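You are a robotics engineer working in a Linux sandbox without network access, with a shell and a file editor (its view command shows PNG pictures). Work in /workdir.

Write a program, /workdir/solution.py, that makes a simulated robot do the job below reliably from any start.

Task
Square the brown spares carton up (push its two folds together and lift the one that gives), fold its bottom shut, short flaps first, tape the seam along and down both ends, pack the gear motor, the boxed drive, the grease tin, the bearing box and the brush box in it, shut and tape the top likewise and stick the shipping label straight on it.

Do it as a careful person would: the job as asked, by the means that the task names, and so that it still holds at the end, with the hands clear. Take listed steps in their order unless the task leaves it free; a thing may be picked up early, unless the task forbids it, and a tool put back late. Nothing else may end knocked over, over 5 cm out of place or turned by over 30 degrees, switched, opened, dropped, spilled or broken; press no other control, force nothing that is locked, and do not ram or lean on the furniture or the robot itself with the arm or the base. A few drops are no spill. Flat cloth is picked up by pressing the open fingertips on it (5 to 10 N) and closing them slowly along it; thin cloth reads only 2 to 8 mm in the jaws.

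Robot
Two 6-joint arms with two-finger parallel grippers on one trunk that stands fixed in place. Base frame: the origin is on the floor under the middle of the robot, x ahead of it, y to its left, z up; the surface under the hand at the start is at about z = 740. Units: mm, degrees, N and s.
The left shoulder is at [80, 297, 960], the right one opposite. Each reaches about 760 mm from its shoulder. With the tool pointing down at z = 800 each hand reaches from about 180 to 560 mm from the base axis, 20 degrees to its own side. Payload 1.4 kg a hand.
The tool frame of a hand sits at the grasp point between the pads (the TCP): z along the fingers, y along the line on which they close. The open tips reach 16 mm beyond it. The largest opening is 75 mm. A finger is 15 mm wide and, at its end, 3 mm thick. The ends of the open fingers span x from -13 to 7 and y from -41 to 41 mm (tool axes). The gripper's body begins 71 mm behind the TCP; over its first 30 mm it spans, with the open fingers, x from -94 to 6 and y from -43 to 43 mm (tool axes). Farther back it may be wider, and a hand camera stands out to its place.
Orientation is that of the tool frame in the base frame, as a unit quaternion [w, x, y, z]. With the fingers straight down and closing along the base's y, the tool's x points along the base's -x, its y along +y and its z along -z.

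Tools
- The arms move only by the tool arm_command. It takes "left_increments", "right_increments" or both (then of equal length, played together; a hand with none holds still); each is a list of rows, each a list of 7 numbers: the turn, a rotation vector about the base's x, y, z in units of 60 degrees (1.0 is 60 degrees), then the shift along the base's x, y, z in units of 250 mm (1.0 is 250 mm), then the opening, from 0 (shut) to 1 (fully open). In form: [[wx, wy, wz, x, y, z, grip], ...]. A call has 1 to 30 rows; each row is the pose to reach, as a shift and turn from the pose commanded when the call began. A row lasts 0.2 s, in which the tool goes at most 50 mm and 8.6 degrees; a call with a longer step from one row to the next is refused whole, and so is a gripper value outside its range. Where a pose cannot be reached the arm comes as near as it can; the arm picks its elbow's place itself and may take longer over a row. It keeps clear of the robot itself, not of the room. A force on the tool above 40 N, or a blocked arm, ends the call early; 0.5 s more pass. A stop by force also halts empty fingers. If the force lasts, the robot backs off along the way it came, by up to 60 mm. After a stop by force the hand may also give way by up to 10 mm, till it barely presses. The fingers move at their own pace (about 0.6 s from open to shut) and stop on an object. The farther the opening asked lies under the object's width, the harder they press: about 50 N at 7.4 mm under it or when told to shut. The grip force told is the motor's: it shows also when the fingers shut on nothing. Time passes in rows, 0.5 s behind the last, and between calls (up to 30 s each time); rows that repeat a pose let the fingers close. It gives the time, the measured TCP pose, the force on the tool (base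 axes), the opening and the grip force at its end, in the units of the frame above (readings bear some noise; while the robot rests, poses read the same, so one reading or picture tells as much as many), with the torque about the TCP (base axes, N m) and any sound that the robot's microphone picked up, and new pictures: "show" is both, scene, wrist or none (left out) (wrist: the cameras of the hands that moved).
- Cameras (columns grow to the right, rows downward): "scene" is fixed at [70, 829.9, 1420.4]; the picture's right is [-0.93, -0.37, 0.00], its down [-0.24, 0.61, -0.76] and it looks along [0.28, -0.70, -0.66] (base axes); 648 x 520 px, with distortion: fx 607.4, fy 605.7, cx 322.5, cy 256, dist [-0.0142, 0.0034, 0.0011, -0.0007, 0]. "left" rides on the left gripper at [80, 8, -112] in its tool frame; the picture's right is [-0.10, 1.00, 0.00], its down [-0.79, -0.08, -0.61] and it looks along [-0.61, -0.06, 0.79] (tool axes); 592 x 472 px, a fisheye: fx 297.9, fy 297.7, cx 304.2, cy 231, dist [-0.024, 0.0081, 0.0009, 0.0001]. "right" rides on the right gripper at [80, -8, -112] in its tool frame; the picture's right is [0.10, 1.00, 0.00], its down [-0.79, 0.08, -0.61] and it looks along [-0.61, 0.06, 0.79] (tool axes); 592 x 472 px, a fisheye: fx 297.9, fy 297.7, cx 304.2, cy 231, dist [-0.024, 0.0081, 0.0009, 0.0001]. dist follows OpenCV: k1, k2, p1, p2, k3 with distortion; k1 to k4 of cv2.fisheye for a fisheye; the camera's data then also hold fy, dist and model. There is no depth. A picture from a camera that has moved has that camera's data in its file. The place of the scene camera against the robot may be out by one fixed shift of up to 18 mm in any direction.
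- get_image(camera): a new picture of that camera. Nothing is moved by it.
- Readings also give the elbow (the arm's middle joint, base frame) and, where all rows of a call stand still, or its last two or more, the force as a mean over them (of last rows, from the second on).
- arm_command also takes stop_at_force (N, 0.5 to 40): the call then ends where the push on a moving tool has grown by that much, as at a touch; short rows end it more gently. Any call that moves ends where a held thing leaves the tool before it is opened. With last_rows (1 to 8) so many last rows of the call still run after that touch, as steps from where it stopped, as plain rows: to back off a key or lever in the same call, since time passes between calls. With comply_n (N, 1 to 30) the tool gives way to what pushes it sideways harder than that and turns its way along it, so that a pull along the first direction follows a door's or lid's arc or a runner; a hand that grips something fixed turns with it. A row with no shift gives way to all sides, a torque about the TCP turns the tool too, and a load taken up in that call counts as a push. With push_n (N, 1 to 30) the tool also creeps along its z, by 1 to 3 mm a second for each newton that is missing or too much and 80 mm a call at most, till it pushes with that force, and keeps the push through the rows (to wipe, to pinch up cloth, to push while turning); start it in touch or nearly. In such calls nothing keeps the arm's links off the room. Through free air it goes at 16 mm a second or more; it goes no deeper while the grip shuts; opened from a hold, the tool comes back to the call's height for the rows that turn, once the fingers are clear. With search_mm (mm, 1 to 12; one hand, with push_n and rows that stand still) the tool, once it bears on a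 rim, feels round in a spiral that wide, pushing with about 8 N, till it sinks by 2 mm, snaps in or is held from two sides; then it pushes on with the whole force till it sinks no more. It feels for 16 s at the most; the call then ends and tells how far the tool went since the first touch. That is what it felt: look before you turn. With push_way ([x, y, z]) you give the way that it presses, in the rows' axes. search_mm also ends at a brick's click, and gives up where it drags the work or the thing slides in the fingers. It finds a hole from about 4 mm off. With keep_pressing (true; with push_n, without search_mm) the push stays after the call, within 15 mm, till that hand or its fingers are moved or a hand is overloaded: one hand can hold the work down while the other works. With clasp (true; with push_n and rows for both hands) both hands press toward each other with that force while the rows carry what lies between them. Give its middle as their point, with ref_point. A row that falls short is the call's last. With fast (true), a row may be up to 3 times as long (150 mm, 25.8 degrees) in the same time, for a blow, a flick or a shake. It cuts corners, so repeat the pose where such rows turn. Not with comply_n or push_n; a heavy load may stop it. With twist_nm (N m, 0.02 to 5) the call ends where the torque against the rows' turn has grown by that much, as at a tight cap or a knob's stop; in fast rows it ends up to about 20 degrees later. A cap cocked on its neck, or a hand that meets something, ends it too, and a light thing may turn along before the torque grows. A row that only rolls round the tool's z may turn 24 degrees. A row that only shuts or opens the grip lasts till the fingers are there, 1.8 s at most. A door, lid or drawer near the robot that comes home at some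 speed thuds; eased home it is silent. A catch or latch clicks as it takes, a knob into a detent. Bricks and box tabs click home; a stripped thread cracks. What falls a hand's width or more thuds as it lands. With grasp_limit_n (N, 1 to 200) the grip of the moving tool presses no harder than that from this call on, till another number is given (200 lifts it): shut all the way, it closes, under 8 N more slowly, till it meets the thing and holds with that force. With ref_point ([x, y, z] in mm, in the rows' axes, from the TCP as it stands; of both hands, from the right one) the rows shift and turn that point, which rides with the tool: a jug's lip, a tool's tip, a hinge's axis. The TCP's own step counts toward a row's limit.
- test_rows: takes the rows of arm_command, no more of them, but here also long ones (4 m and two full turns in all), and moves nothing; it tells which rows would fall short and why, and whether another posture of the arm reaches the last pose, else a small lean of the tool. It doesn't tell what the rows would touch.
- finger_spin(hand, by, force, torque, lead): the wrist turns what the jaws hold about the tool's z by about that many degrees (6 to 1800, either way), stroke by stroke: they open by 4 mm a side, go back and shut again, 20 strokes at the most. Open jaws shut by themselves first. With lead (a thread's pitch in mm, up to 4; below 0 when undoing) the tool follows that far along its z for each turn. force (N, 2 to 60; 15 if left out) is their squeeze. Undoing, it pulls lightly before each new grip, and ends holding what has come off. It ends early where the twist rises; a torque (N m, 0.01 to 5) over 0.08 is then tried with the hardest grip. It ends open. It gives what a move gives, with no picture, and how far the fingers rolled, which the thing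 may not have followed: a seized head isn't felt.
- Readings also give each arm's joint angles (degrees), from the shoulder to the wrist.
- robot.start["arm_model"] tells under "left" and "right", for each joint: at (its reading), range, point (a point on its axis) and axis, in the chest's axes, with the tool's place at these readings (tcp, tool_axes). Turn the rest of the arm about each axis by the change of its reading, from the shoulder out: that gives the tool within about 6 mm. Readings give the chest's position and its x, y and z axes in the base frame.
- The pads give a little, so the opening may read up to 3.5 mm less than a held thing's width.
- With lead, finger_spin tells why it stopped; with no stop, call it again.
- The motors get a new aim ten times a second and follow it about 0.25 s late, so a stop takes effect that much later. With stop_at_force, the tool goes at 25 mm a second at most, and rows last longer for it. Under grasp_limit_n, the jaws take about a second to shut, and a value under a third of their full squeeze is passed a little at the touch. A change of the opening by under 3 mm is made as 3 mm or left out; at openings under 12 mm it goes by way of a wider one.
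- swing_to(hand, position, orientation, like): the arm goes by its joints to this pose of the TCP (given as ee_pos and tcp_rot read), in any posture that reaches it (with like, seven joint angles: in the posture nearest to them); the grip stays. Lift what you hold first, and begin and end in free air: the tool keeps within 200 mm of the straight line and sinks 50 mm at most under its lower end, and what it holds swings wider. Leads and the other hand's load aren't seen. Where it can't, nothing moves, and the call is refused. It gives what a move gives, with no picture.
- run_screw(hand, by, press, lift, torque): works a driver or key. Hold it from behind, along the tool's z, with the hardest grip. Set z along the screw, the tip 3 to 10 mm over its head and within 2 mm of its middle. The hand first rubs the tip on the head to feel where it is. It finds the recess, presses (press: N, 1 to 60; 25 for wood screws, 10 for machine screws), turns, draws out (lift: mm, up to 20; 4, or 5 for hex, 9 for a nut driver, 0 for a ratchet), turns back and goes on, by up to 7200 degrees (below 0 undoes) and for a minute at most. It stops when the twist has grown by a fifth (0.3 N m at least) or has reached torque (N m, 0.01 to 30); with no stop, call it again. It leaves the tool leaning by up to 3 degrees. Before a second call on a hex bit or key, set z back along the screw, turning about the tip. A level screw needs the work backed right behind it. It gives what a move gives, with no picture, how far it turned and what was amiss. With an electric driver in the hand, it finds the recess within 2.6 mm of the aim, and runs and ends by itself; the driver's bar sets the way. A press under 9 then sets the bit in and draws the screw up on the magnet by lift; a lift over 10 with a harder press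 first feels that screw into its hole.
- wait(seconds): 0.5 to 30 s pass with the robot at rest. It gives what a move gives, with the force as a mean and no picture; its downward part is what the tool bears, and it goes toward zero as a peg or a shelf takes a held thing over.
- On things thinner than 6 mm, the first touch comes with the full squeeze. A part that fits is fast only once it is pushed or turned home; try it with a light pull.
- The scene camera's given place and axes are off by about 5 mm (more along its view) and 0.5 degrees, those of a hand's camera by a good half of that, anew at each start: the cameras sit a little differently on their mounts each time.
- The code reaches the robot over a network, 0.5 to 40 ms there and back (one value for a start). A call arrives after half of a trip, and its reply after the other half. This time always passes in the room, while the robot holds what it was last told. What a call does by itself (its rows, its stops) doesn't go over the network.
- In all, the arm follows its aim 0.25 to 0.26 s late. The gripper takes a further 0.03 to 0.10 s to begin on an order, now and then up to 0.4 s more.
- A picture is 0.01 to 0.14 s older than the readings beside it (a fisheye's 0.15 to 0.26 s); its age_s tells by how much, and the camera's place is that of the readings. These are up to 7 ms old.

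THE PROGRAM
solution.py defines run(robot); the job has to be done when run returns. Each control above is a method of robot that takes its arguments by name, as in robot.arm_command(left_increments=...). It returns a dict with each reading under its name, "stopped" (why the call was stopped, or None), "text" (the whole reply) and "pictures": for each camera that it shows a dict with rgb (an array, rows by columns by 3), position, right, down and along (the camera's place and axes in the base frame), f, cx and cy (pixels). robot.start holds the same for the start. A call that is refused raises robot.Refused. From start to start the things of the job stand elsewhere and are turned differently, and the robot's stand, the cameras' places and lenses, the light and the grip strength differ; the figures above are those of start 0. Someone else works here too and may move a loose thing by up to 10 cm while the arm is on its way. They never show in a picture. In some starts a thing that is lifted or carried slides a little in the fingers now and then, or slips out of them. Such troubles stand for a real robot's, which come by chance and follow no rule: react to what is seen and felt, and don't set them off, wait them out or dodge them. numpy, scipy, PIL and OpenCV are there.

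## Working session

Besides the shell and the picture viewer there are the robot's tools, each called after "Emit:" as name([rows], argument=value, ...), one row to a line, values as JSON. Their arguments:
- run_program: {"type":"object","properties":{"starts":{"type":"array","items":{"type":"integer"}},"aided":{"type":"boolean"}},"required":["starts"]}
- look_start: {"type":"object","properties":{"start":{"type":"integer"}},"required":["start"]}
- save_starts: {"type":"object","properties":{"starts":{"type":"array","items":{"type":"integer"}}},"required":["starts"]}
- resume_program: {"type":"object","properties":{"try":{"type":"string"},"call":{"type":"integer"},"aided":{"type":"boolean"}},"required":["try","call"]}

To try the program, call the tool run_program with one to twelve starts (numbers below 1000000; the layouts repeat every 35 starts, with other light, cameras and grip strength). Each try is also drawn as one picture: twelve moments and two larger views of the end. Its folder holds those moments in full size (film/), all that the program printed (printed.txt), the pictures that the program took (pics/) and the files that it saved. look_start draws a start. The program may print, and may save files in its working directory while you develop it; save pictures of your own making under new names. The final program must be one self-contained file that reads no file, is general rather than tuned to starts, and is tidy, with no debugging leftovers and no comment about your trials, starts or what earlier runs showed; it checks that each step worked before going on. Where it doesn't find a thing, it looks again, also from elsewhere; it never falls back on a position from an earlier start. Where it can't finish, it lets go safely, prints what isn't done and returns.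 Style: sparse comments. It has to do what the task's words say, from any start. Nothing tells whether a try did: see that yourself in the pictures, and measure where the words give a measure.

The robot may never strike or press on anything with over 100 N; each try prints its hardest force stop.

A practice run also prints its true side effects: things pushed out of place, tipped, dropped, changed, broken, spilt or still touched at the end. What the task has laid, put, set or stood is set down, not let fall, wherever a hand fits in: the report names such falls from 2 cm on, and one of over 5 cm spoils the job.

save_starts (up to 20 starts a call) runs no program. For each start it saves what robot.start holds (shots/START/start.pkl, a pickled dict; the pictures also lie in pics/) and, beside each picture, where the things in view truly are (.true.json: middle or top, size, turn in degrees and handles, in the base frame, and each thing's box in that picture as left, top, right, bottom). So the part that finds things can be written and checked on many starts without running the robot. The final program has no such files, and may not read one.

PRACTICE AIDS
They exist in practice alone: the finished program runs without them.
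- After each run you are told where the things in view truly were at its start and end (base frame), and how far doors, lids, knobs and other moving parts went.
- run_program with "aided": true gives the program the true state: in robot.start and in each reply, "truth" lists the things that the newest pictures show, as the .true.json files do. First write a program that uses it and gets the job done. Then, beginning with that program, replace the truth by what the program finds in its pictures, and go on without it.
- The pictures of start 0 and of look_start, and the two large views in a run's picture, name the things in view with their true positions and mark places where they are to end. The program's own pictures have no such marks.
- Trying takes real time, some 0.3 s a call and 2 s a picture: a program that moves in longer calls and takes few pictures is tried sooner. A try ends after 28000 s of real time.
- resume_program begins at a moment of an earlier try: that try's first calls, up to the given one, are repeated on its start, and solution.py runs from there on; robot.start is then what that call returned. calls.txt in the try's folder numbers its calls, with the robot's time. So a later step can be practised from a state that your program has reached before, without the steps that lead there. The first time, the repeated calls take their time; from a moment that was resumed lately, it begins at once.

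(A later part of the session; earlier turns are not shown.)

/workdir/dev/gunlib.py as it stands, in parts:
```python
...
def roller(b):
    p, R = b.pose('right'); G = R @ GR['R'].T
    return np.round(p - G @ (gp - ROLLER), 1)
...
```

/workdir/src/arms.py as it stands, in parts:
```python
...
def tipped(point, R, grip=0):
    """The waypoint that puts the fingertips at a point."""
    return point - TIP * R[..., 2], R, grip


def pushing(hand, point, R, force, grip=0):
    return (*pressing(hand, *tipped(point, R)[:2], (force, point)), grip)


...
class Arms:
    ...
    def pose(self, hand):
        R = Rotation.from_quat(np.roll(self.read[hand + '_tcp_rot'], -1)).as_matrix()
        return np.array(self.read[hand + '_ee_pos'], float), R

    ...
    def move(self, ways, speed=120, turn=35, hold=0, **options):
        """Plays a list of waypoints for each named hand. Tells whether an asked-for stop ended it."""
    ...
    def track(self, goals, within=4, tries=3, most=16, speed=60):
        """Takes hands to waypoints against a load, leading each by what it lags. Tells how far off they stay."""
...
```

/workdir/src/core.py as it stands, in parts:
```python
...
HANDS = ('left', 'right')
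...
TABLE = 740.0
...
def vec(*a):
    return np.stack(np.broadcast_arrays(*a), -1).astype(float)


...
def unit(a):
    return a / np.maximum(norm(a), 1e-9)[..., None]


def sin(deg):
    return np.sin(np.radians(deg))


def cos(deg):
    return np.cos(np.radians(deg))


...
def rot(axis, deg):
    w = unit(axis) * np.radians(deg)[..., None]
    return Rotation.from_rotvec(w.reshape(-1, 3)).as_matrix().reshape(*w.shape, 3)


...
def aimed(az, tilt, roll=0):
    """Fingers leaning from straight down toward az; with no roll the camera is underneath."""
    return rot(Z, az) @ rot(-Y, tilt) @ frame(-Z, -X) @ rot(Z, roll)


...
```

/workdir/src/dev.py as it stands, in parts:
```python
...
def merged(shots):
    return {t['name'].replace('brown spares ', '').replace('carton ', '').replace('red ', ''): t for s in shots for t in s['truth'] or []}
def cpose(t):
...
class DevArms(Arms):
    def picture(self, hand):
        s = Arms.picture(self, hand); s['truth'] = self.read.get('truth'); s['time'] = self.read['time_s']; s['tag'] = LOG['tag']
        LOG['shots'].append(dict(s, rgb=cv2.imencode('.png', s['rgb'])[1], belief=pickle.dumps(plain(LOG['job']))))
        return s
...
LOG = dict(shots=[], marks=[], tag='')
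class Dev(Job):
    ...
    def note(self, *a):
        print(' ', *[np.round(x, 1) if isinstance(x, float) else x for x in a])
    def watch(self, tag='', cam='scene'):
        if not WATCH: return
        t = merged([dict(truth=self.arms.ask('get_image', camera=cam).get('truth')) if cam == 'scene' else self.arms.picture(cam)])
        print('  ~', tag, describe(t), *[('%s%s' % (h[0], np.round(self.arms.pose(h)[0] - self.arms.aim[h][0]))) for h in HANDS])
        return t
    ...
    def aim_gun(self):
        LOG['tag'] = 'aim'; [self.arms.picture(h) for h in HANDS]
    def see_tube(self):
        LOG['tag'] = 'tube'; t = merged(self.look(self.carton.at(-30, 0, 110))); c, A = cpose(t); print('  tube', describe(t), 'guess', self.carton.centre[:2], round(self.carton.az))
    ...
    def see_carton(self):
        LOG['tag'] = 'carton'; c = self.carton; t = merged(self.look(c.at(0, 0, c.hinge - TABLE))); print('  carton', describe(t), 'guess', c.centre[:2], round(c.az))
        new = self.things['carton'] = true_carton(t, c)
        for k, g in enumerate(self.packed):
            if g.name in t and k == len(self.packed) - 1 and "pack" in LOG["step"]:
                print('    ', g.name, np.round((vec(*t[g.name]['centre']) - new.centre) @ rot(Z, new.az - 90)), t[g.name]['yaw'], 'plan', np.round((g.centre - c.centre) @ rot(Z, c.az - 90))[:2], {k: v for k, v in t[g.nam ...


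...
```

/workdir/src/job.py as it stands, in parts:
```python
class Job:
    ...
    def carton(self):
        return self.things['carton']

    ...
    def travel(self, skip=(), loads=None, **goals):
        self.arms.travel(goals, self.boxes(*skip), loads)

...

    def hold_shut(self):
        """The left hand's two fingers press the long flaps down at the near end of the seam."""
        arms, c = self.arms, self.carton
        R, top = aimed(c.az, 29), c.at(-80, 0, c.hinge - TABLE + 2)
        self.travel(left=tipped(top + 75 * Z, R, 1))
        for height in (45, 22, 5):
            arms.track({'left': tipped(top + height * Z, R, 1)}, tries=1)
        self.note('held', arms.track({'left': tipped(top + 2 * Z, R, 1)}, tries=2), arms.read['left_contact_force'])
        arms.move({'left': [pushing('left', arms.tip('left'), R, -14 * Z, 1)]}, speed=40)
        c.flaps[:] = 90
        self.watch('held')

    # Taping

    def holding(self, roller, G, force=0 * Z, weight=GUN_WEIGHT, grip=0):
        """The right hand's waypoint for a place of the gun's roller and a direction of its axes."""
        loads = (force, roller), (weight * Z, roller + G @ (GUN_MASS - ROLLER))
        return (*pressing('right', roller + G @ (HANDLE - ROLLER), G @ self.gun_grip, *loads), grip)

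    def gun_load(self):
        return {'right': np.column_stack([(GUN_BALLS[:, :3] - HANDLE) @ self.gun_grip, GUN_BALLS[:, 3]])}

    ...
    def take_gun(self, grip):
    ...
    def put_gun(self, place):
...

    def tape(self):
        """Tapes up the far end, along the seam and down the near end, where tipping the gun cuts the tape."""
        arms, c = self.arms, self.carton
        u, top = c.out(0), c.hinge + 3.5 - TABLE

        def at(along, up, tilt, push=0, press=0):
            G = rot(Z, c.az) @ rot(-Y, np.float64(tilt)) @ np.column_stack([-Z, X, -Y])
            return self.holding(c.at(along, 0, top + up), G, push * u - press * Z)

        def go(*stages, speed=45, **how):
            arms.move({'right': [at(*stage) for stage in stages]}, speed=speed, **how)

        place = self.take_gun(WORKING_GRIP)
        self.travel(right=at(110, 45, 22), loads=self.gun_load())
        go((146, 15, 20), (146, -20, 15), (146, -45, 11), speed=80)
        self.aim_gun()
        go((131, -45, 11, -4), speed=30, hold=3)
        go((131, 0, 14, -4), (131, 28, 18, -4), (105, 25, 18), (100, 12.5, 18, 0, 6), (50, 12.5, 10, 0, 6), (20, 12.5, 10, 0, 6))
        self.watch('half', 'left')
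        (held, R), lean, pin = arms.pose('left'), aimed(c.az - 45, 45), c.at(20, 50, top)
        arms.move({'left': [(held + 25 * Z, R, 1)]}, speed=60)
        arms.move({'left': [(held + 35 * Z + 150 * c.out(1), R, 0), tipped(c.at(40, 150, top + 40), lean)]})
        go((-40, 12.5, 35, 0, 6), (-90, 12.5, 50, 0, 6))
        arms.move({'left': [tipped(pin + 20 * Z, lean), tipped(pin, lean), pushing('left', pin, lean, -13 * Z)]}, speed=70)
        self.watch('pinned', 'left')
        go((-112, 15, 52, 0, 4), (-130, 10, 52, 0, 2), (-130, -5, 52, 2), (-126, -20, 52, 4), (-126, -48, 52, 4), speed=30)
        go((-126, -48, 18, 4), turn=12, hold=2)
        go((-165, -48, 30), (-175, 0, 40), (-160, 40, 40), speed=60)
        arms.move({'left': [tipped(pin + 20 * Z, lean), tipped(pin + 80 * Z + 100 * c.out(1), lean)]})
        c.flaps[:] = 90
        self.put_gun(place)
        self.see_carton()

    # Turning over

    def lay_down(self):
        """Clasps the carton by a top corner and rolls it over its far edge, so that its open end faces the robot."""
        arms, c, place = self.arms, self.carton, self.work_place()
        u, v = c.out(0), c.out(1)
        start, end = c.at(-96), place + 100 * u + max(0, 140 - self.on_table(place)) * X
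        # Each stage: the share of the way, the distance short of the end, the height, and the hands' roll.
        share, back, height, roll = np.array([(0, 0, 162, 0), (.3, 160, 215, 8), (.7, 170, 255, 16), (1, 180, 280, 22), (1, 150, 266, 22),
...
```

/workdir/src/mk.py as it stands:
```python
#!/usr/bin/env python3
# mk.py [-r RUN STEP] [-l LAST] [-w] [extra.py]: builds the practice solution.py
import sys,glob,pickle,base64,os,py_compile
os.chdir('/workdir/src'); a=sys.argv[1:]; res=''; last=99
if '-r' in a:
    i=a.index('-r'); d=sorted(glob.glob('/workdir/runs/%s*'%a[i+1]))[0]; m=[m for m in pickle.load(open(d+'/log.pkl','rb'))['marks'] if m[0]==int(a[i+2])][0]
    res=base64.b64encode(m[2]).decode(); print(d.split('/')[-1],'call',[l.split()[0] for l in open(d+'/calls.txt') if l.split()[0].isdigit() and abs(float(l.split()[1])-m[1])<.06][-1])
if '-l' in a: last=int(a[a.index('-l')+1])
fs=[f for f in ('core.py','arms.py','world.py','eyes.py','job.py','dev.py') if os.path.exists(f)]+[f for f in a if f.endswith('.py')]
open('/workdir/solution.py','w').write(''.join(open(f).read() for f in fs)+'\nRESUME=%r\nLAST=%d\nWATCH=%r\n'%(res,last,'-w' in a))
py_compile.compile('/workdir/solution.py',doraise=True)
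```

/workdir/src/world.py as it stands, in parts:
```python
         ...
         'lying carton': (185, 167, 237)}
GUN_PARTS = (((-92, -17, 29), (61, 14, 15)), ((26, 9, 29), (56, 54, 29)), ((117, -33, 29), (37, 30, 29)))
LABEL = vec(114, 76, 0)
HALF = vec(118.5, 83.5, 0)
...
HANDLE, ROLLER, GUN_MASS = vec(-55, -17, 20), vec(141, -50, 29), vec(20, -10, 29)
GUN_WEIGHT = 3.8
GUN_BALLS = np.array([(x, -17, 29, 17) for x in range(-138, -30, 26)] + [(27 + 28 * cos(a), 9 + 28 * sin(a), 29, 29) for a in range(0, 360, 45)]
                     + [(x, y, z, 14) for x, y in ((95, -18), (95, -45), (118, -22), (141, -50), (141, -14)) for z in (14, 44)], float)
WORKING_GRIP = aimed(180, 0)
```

View /tmp/m.png

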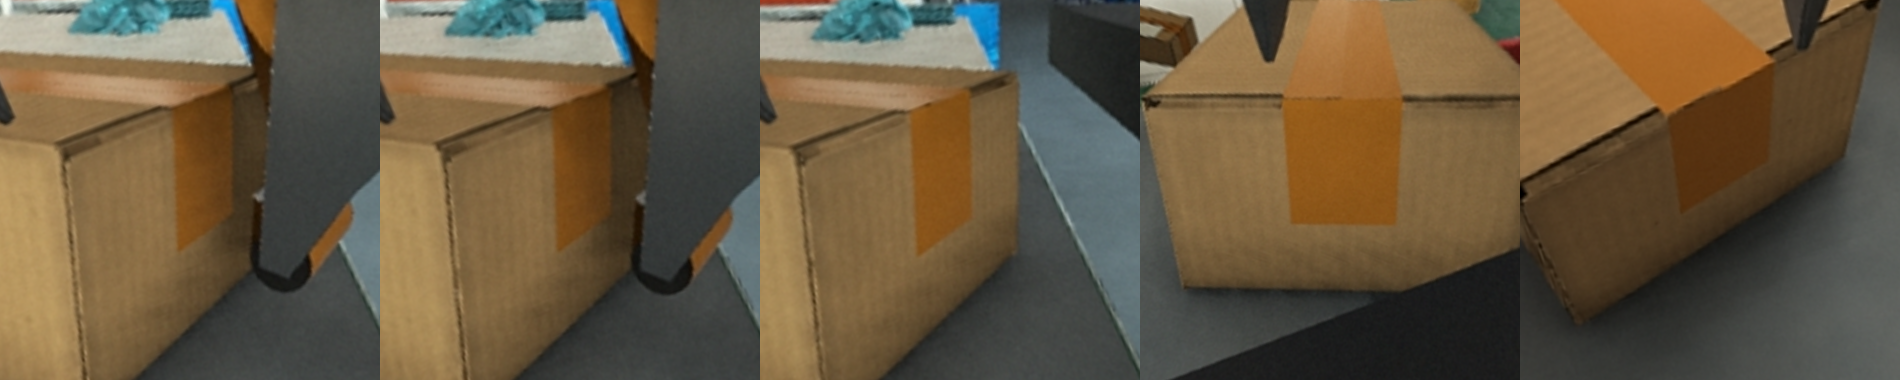

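```bash
cd /workdir/src
python3 - <<'E'
s=open('job.py').read()
a=s.index("    def tape(self):"); b=s.index("    # Turning over")
s=s[:a]+'''    def tape(self):
        """Tapes up the far end, along the seam and down the near end, where tipping the gun cuts the tape."""
        arms, c = self.arms, self.carton
        A, top, wall = rot(Z, c.az), c.at(0, 0, c.hinge + 3.5 - TABLE), HALF[0] + ROLLER_RADIUS
        miss = np.zeros(3)  # where the roller is, less where it is read

        def at(along, up, tilt, push=0, press=0):
            G = A @ rot(-Y, np.float64(tilt)) @ np.column_stack([-Z, X, -Y])
            return self.holding(top + A @ (vec(along, 0, up) - miss), G, A @ vec(push, 0, -press))

        def go(*stages, speed=35, **how):
            arms.move({'right': [at(*stage) for stage in stages]}, speed=speed, **how)
            self.note(stages[-1], (self.roller() - top) @ A + miss)

        def feel(axis, place):
            miss[axis] = place - (self.roller() - top) @ A[:, axis]

        place = self.take_gun(WORKING_GRIP)
        self.travel(right=at(140, 40, 0), loads=self.gun_load())
        miss[1:] = self.aim_gun()[1:]
        go((160, 10, 0), (160, -40, 0), speed=80)
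        go((wall, -40, 0, -6))
        feel(0, wall)
        go((wall, -40, 0, -8), hold=2)
        self.watch('wall')
        go((wall, 0, 0, -6), (wall + 2, 32, 0), (104, 30, 5), (102, 13, 8, 0, 7))
        feel(2, 13)
        self.watch('top')
        arms.move({'left': [self.pinning(-85, 14)], 'right': [at(60, 13, 10, 0, 7)]}, speed=35)
        miss[1] = self.aim_gun()[1]
        go((20, 13, 12, 0, 7))
        (held, R), lean, pin = arms.pose('left'), aimed(c.az - 45, 45), top + A @ vec(25, 35, 0)
        arms.move({'left': [(held + 25 * Z, R, 1)]}, speed=60)
        arms.move({'left': [(held + 35 * Z + 150 * A[:, 1], R, 0), tipped(top + A @ vec(40, 150, 40), lean)]})
        miss[0] = 0
        go((-40, 13, 35, 0, 7), (-85, 13, 48, 0, 7))
        feel(2, 13)
        arms.move({'left': [tipped(pin + 20 * Z, lean), tipped(pin, lean), pushing('left', pin, lean, -20 * Z)]}, speed=70)
        self.watch('pinned')
        go((-120, 13, 48, 0, 6), (-158, 13, 48), (-158, -13, 48), (-wall, -13, 48, 5))
        feel(0, -wall)
        go((-wall, -47, 48, 6))
        go((-wall, -43, 26, 6), turn=15, hold=1)
        self.watch('cut')
        go((-165, -40, 30), (-175, 0, 40), (-160, 45, 40), speed=60)
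        arms.move({'left': [tipped(pin + 20 * Z, lean), tipped(pin + 80 * Z + 100 * A[:, 1], lean)]})
        self.put_gun(place)
        self.see_carton()

'''+s[b:]
a=s.index("    def hold_shut(self):"); b=s.index("    # Taping")
s=s[:a]+'''    def pinning(self, along, force=0, up=0):
        """The left hand's open fingers on both long flaps."""
        c = self.carton
        return pushing('left', c.at(along, 0, c.hinge - TABLE + 3.5 + up), aimed(c.az, 29), -force * Z, 1)

    def hold_shut(self):
        arms = self.arms
        self.travel(left=self.pinning(-50, up=75))
        for height in (45, 22, 5, 2):
            arms.track({'left': self.pinning(-50, up=height)}, tries=1)
        self.note('held', arms.read['left_contact_force'])
        arms.move({'left': [self.pinning(-50, 20)]}, speed=40)
        self.carton.flaps[:] = 90
        self.watch('held')

'''+s[b:]
s=s.replace('''    def gun_load(self):''','''    def roller(self):
        p, R = self.arms.pose('right')
        return p + R @ self.gun_grip.T @ (ROLLER - HANDLE)

    def gun_load(self):''')
open('job.py','w').write(s)
s=open('world.py').read()
s=s.replace("GUN_WEIGHT = 3.8","GUN_WEIGHT, ROLLER_RADIUS = 3.8, 13.0").replace("(27 + 28 * cos(a), 9 + 28 * sin(a), 29, 29)","(37 + 26 * cos(a), 8 + 26 * sin(a), 29, 29)").replace("((26, 9, 29), (56, 54, 29))","((30, 9, 29), (60, 54, 29))")
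open('world.py','w').write(s)
s=open('dev.py').read()
s=s.replace('''        LOG['tag'] = 'aim'; [self.arms.picture(h) for h in HANDS]
''','''        LOG['tag'] = 'aim'; s = self.arms.picture('left'); t = merged([s]); g = t['tape gun']; G = self.arms.pose('right')[1] @ self.gun_grip.T
        if 'handles' not in g: return 0 * Z
        d = unit(vec(*g['handles'][0]) - vec(*g['centre'])); e = unit(G @ vec(-93.4, -17, 0))
        T = rot(np.cross(e, d), np.degrees(np.arccos(e @ d))) @ G; c = self.carton; A = rot(Z, c.az); now = cpose(t)
        err = (vec(*g['centre']) + T @ vec(141, -50, 0) - self.roller() + ((c.centre - now[0]) * (1, 1, 0) if now else 0)) @ A
        print('  aim', err); return err
''')
open('dev.py','w').write(s)
E
./mk.py -w -l 10; cat ../dev/drypatch.py
```

```text
D.see_gun=lambda j:None
D.see_thing=lambda j,h,n:True
_grip=m.DevArms.grip
def grip(a,hand,g,**k):
    import inspect
    v=_grip(a,hand,g,**k); f=inspect.stack()[1]
    return 22 if f.function=='take_gun' else f.frame.f_locals['span'] if f.function=='take' else v
m.DevArms.grip=grip
D.see_lying=lambda j:j.look(j.carton.at(-40,0,170),400)
if os.environ.get('FROM'):
    _steps=D.steps
    def steps(j):
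        def jump(): j.things['carton']=m.Carton(j.work_place(),90,m.UPRIGHT); j.arms.travel({'left':(m.vec(290,290,1040),m.aimed(-15,25),0),'right':(m.vec(290,-290,1040),m.aimed(15,25),0)},[])
        s=_steps(j); return [s[0],('jump',jump),s[5]]+s[int(os.environ['FROM']):]
    D.steps=steps
```

Emit:
run_program(starts=[5], aided=true)

```text
start 5: the program ran to its end; ended at 178 s after 114 calls; force stops 0; side effects: so carton is still touched; so carton right bottom is still touched; so gun is still touched; so carton front bottom is still touched; picture: runs/092_start5/film.png
truly, at the start (base frame, mm): brown spares carton middle [385.0, 80.0, 742.0], turned -90.0 degrees; gear motor middle [311.0, -405.0, 760.0], turned -94.0 degrees; brown spares carton inside top [340.0, 80.0, 823.0], turned -90.0 degrees; boxed drive middle [587.0, 87.0, 756.0], turned -173.0 degrees; grease tin middle [374.0, -472.0, 760.0], turned 178.0 degrees; bearing box middle [252.0, 440.0, 754.0], turned -60.0 degrees; brush box middle [502.0, 400.0, 751.0], turned -91.0 degrees; shipping label middle [505.0, 295.0, 815.0], turned -90.0 degrees; label feeder middle [531.0, 295.0, 777.0], turned -90.0 degrees; brown spares carton left wall middle [385.0, 115.0, 748.0], turned to 2.0 degrees (shut 90.0, open 0.0); red tape gun middle [409.0, -296.0, 769.0], turned 10.0 degrees; brown spares carton left bottom flap middle [298.0, 115.0, 748.0], turned to 0.0 degrees (shut 90.0, open 0.0); brown spares carton left top flap middle [472.0, 115.0, 748.0], turned to 0.0 degrees (shut 90.0, open 0.0); brown spares carton front bottom flap middle [294.0, 80.0, 742.0], turned to 0.0 degrees (shut 90.0, open 0.0); brown spares carton front top flap middle [476.0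, 80.0, 742.0], turned to 0.0 degrees (shut 90.0, open 0.0); brown spares carton right bottom flap middle [298.0, -115.0, 745.0], turned to -0.0 degrees (shut 90.0, open 0.0)
truly, at the end (base frame, mm): brown spares carton middle [254.0, 31.0, 872.0], turned -35.0 degrees; gear motor middle [311.0, -405.0, 760.0], turned -94.0 degrees; boxed drive middle [587.0, 87.0, 756.0], turned -173.0 degrees; grease tin middle [374.0, -472.0, 760.0], turned 178.0 degrees; bearing box middle [252.0, 440.0, 754.0], turned -60.0 degrees; brush box middle [502.0, 400.0, 751.0], turned -91.0 degrees; shipping label middle [505.0, 295.0, 815.0], turned -90.0 degrees; brown spares carton right bottom flap middle [415.0, 11.0, 959.0], turned to 4.7 degrees (shut 90.0, open 0.0); brown spares carton left wall middle [227.0, 145.0, 871.0], turned to 68.6 degrees (shut 90.0, open 0.0); red tape gun middle [385.0, -55.0, 970.0], turned -100.0 degrees; brown spares carton left bottom flap middle [228.0, 144.0, 959.0], turned to 1.5 degrees (shut 90.0, open 0.0); brown spares carton back wall middle [390.0, 122.0, 872.0], turned to 111.4 degrees (shut 90.0, open 0.0); brown spares carton front bottom flap middle [253.0, 29.0, 963.0], turned to -3.3 degrees (shut 90.0, open 0.0); brown spares carton back bottom flap middle [391.0, 123.0, 963.0], turned to -1.4 degrees (shut 90.0, open 0.0); brown spares carton left top flap middle [227.0, 145.0, 784.0], turned to -0.0 degrees (shut 90.0, open 0.0); brown spares carton front top flap middle [254.0, 31.0, 780.0], turned to 0.1 degrees (shut 90.0, open 0.0)
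truly, parts that move: brown spares carton left wall turns from 90 (shut) to 0 (open) degrees: 2 at the start, 2 to 92.8 on the way, 68.6 at the end; brown spares carton left bottom flap turns from 90 (shut) to 0 (open) degrees: 0 at the start, -2.3 to 6.1 on the way, 1.5 at the end; brown spares carton left top flap turns from 90 (shut) to 0 (open) degrees: 0 at the start, 0 to 0 on the way, -0 at the end; brown spares carton front bottom flap turns from 90 (shut) to 0 (open) degrees: 0 at the start, -3.3 to 2.1 on the way, -3.3 at the end; brown spares carton front top flap turns from 90 (shut) to 0 (open) degrees: 0 at the start, -0.1 to 1.4 on the way, 0.1 at the end; brown spares carton right bottom flap turns from 90 (shut) to 0 (open) degrees: -0 at the start, -0.8 to 4.7 on the way, 4.7 at the end; brown spares carton back bottom flap turns from 90 (shut) to 0 (open) degrees: 0 at the start, -1.5 to 2.1 on the way, -1.4 at the end; brown spares carton right wall turns from 90 (shut) to 0 (open) degrees: 2 at the start, 2 to 135 on the way, 55.8 at the end
[0] look round t=0
[1] square the carton t=3
  opened 7.7 392.9 15.3
  ~ astride c[396.   7. 823.] az19 tip90 lean89 w[87.0]  l[-6.  7. -5.] r[20. 10. 30.]
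  ~ left off c[396.   6. 825.] az1 tip90 lean88 w[87.0]  l[-2. -0. -3.] r[20. 10. 30.]
  ~ over c[395.  59. 784.] az6 tip90 lean66 w[135.0]  l[-2. -0. -3.] r[17. 22. 38.]
  ~ off c[402. -33. 823.] az-4 tip91 lean86 w[77.0]  l[-1. -0. -3.] r[-1. -0. -3.]
  tube c[402. -32. 821.] az7 tip90 lean86 w[76.3]  guess [385.   0.] 0
[2] stand the carton up t=35
  stand {'left': (array([40.2, -0. ]), np.float64(14.994900822637469)), 'right': (array([35.4,  0.1]), np.float64(10.683165570039193))}
  carton c[390.   1. 871.] az83 tip1 lean1 w[71.3]  guess [385.   0.] 90
[3] fold the short bottom flaps t=60
  fork [19.   7.1  7. ] 12.6
  folded 42.4
  ~ over c[374.  -0. 872.] az112 tip7 lean-7 w[27.0]  l[  5. -44.  69.] r[31. 66. 68.]
  carton c[397. -26. 872.] az132 tip3 lean1 w[55.6]  guess [390.    0.8] 83
[4] turn the carton t=80
  turn 13.5 left 160.0
  carton c[389. -12. 871.] az-31 tip2 lean1 w[64.2]  guess [385.   0.] -20
[5] turn the gun t=98
  park [ 519.4 -364.5  -85.2] 64.6
  gun [ 409. -296.] 10.0 guess [ 409. -296.] 10
[6] fold the long bottom flaps t=117
  fork [15.  21.4  0.1] 12.3
  folded 2.5
  ~ over c[394. -10. 872.] az132 tip0 lean0 w[16.9]  l[-1.  3. -6.] r[3. 0. 2.]
  carton c[379.  -8. 871.] az124 tip2 lean-1 w[48.4]  guess [389.4 -12.1] -31
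[7] hold the bottom shut t=135
  held [1.5, 0.1, 10.0]
  ~ held c[349.  25. 872.] az124 tip0 lean-0 w[64.1]  l[ 6. -3.  7.] r[-1.  0. -1.]
[8] tape the bottom t=143
  gun [ 516. -366.] -87.0 guess [ 519.4 -364.5] -85
  aim [39.6 -5.4 -4.9]
  (160, -40, 0) [159.8  -0.8 -40.1]
  (np.float64(131.5), -40, 0, -6) [ 77.8 -16.8 -47. ]
  (np.float64(131.5), -40, 0, -8) [ 95.1 -10.  -43.8]
  ~ wall c[329.  55. 871.] az134 tip2 lean-1 w[65.7] fb=-3 lb=6 l[-5.  7.  7.] r[ 18. -24. -37.]
  (102, 13, 8, 0, 7) [102.1 -53.4 -47.7]
  ~ top c[329.  55. 871.] az134 tip2 lean-1 w[65.8] fb=-2 lb=6 l[-5.  6.  7.] r[ -6.  -3. -34.]
  aim [104.4  -8.8  -5.1]
   >> 178 right hand out of reach, approached as far as the arm can: r  4: the arm would meet the other arm; short by 5.0 mm and 0.0 degrees)
FAILED the right hand fell short ['tape:886', 'go:867', 'move:298']
```

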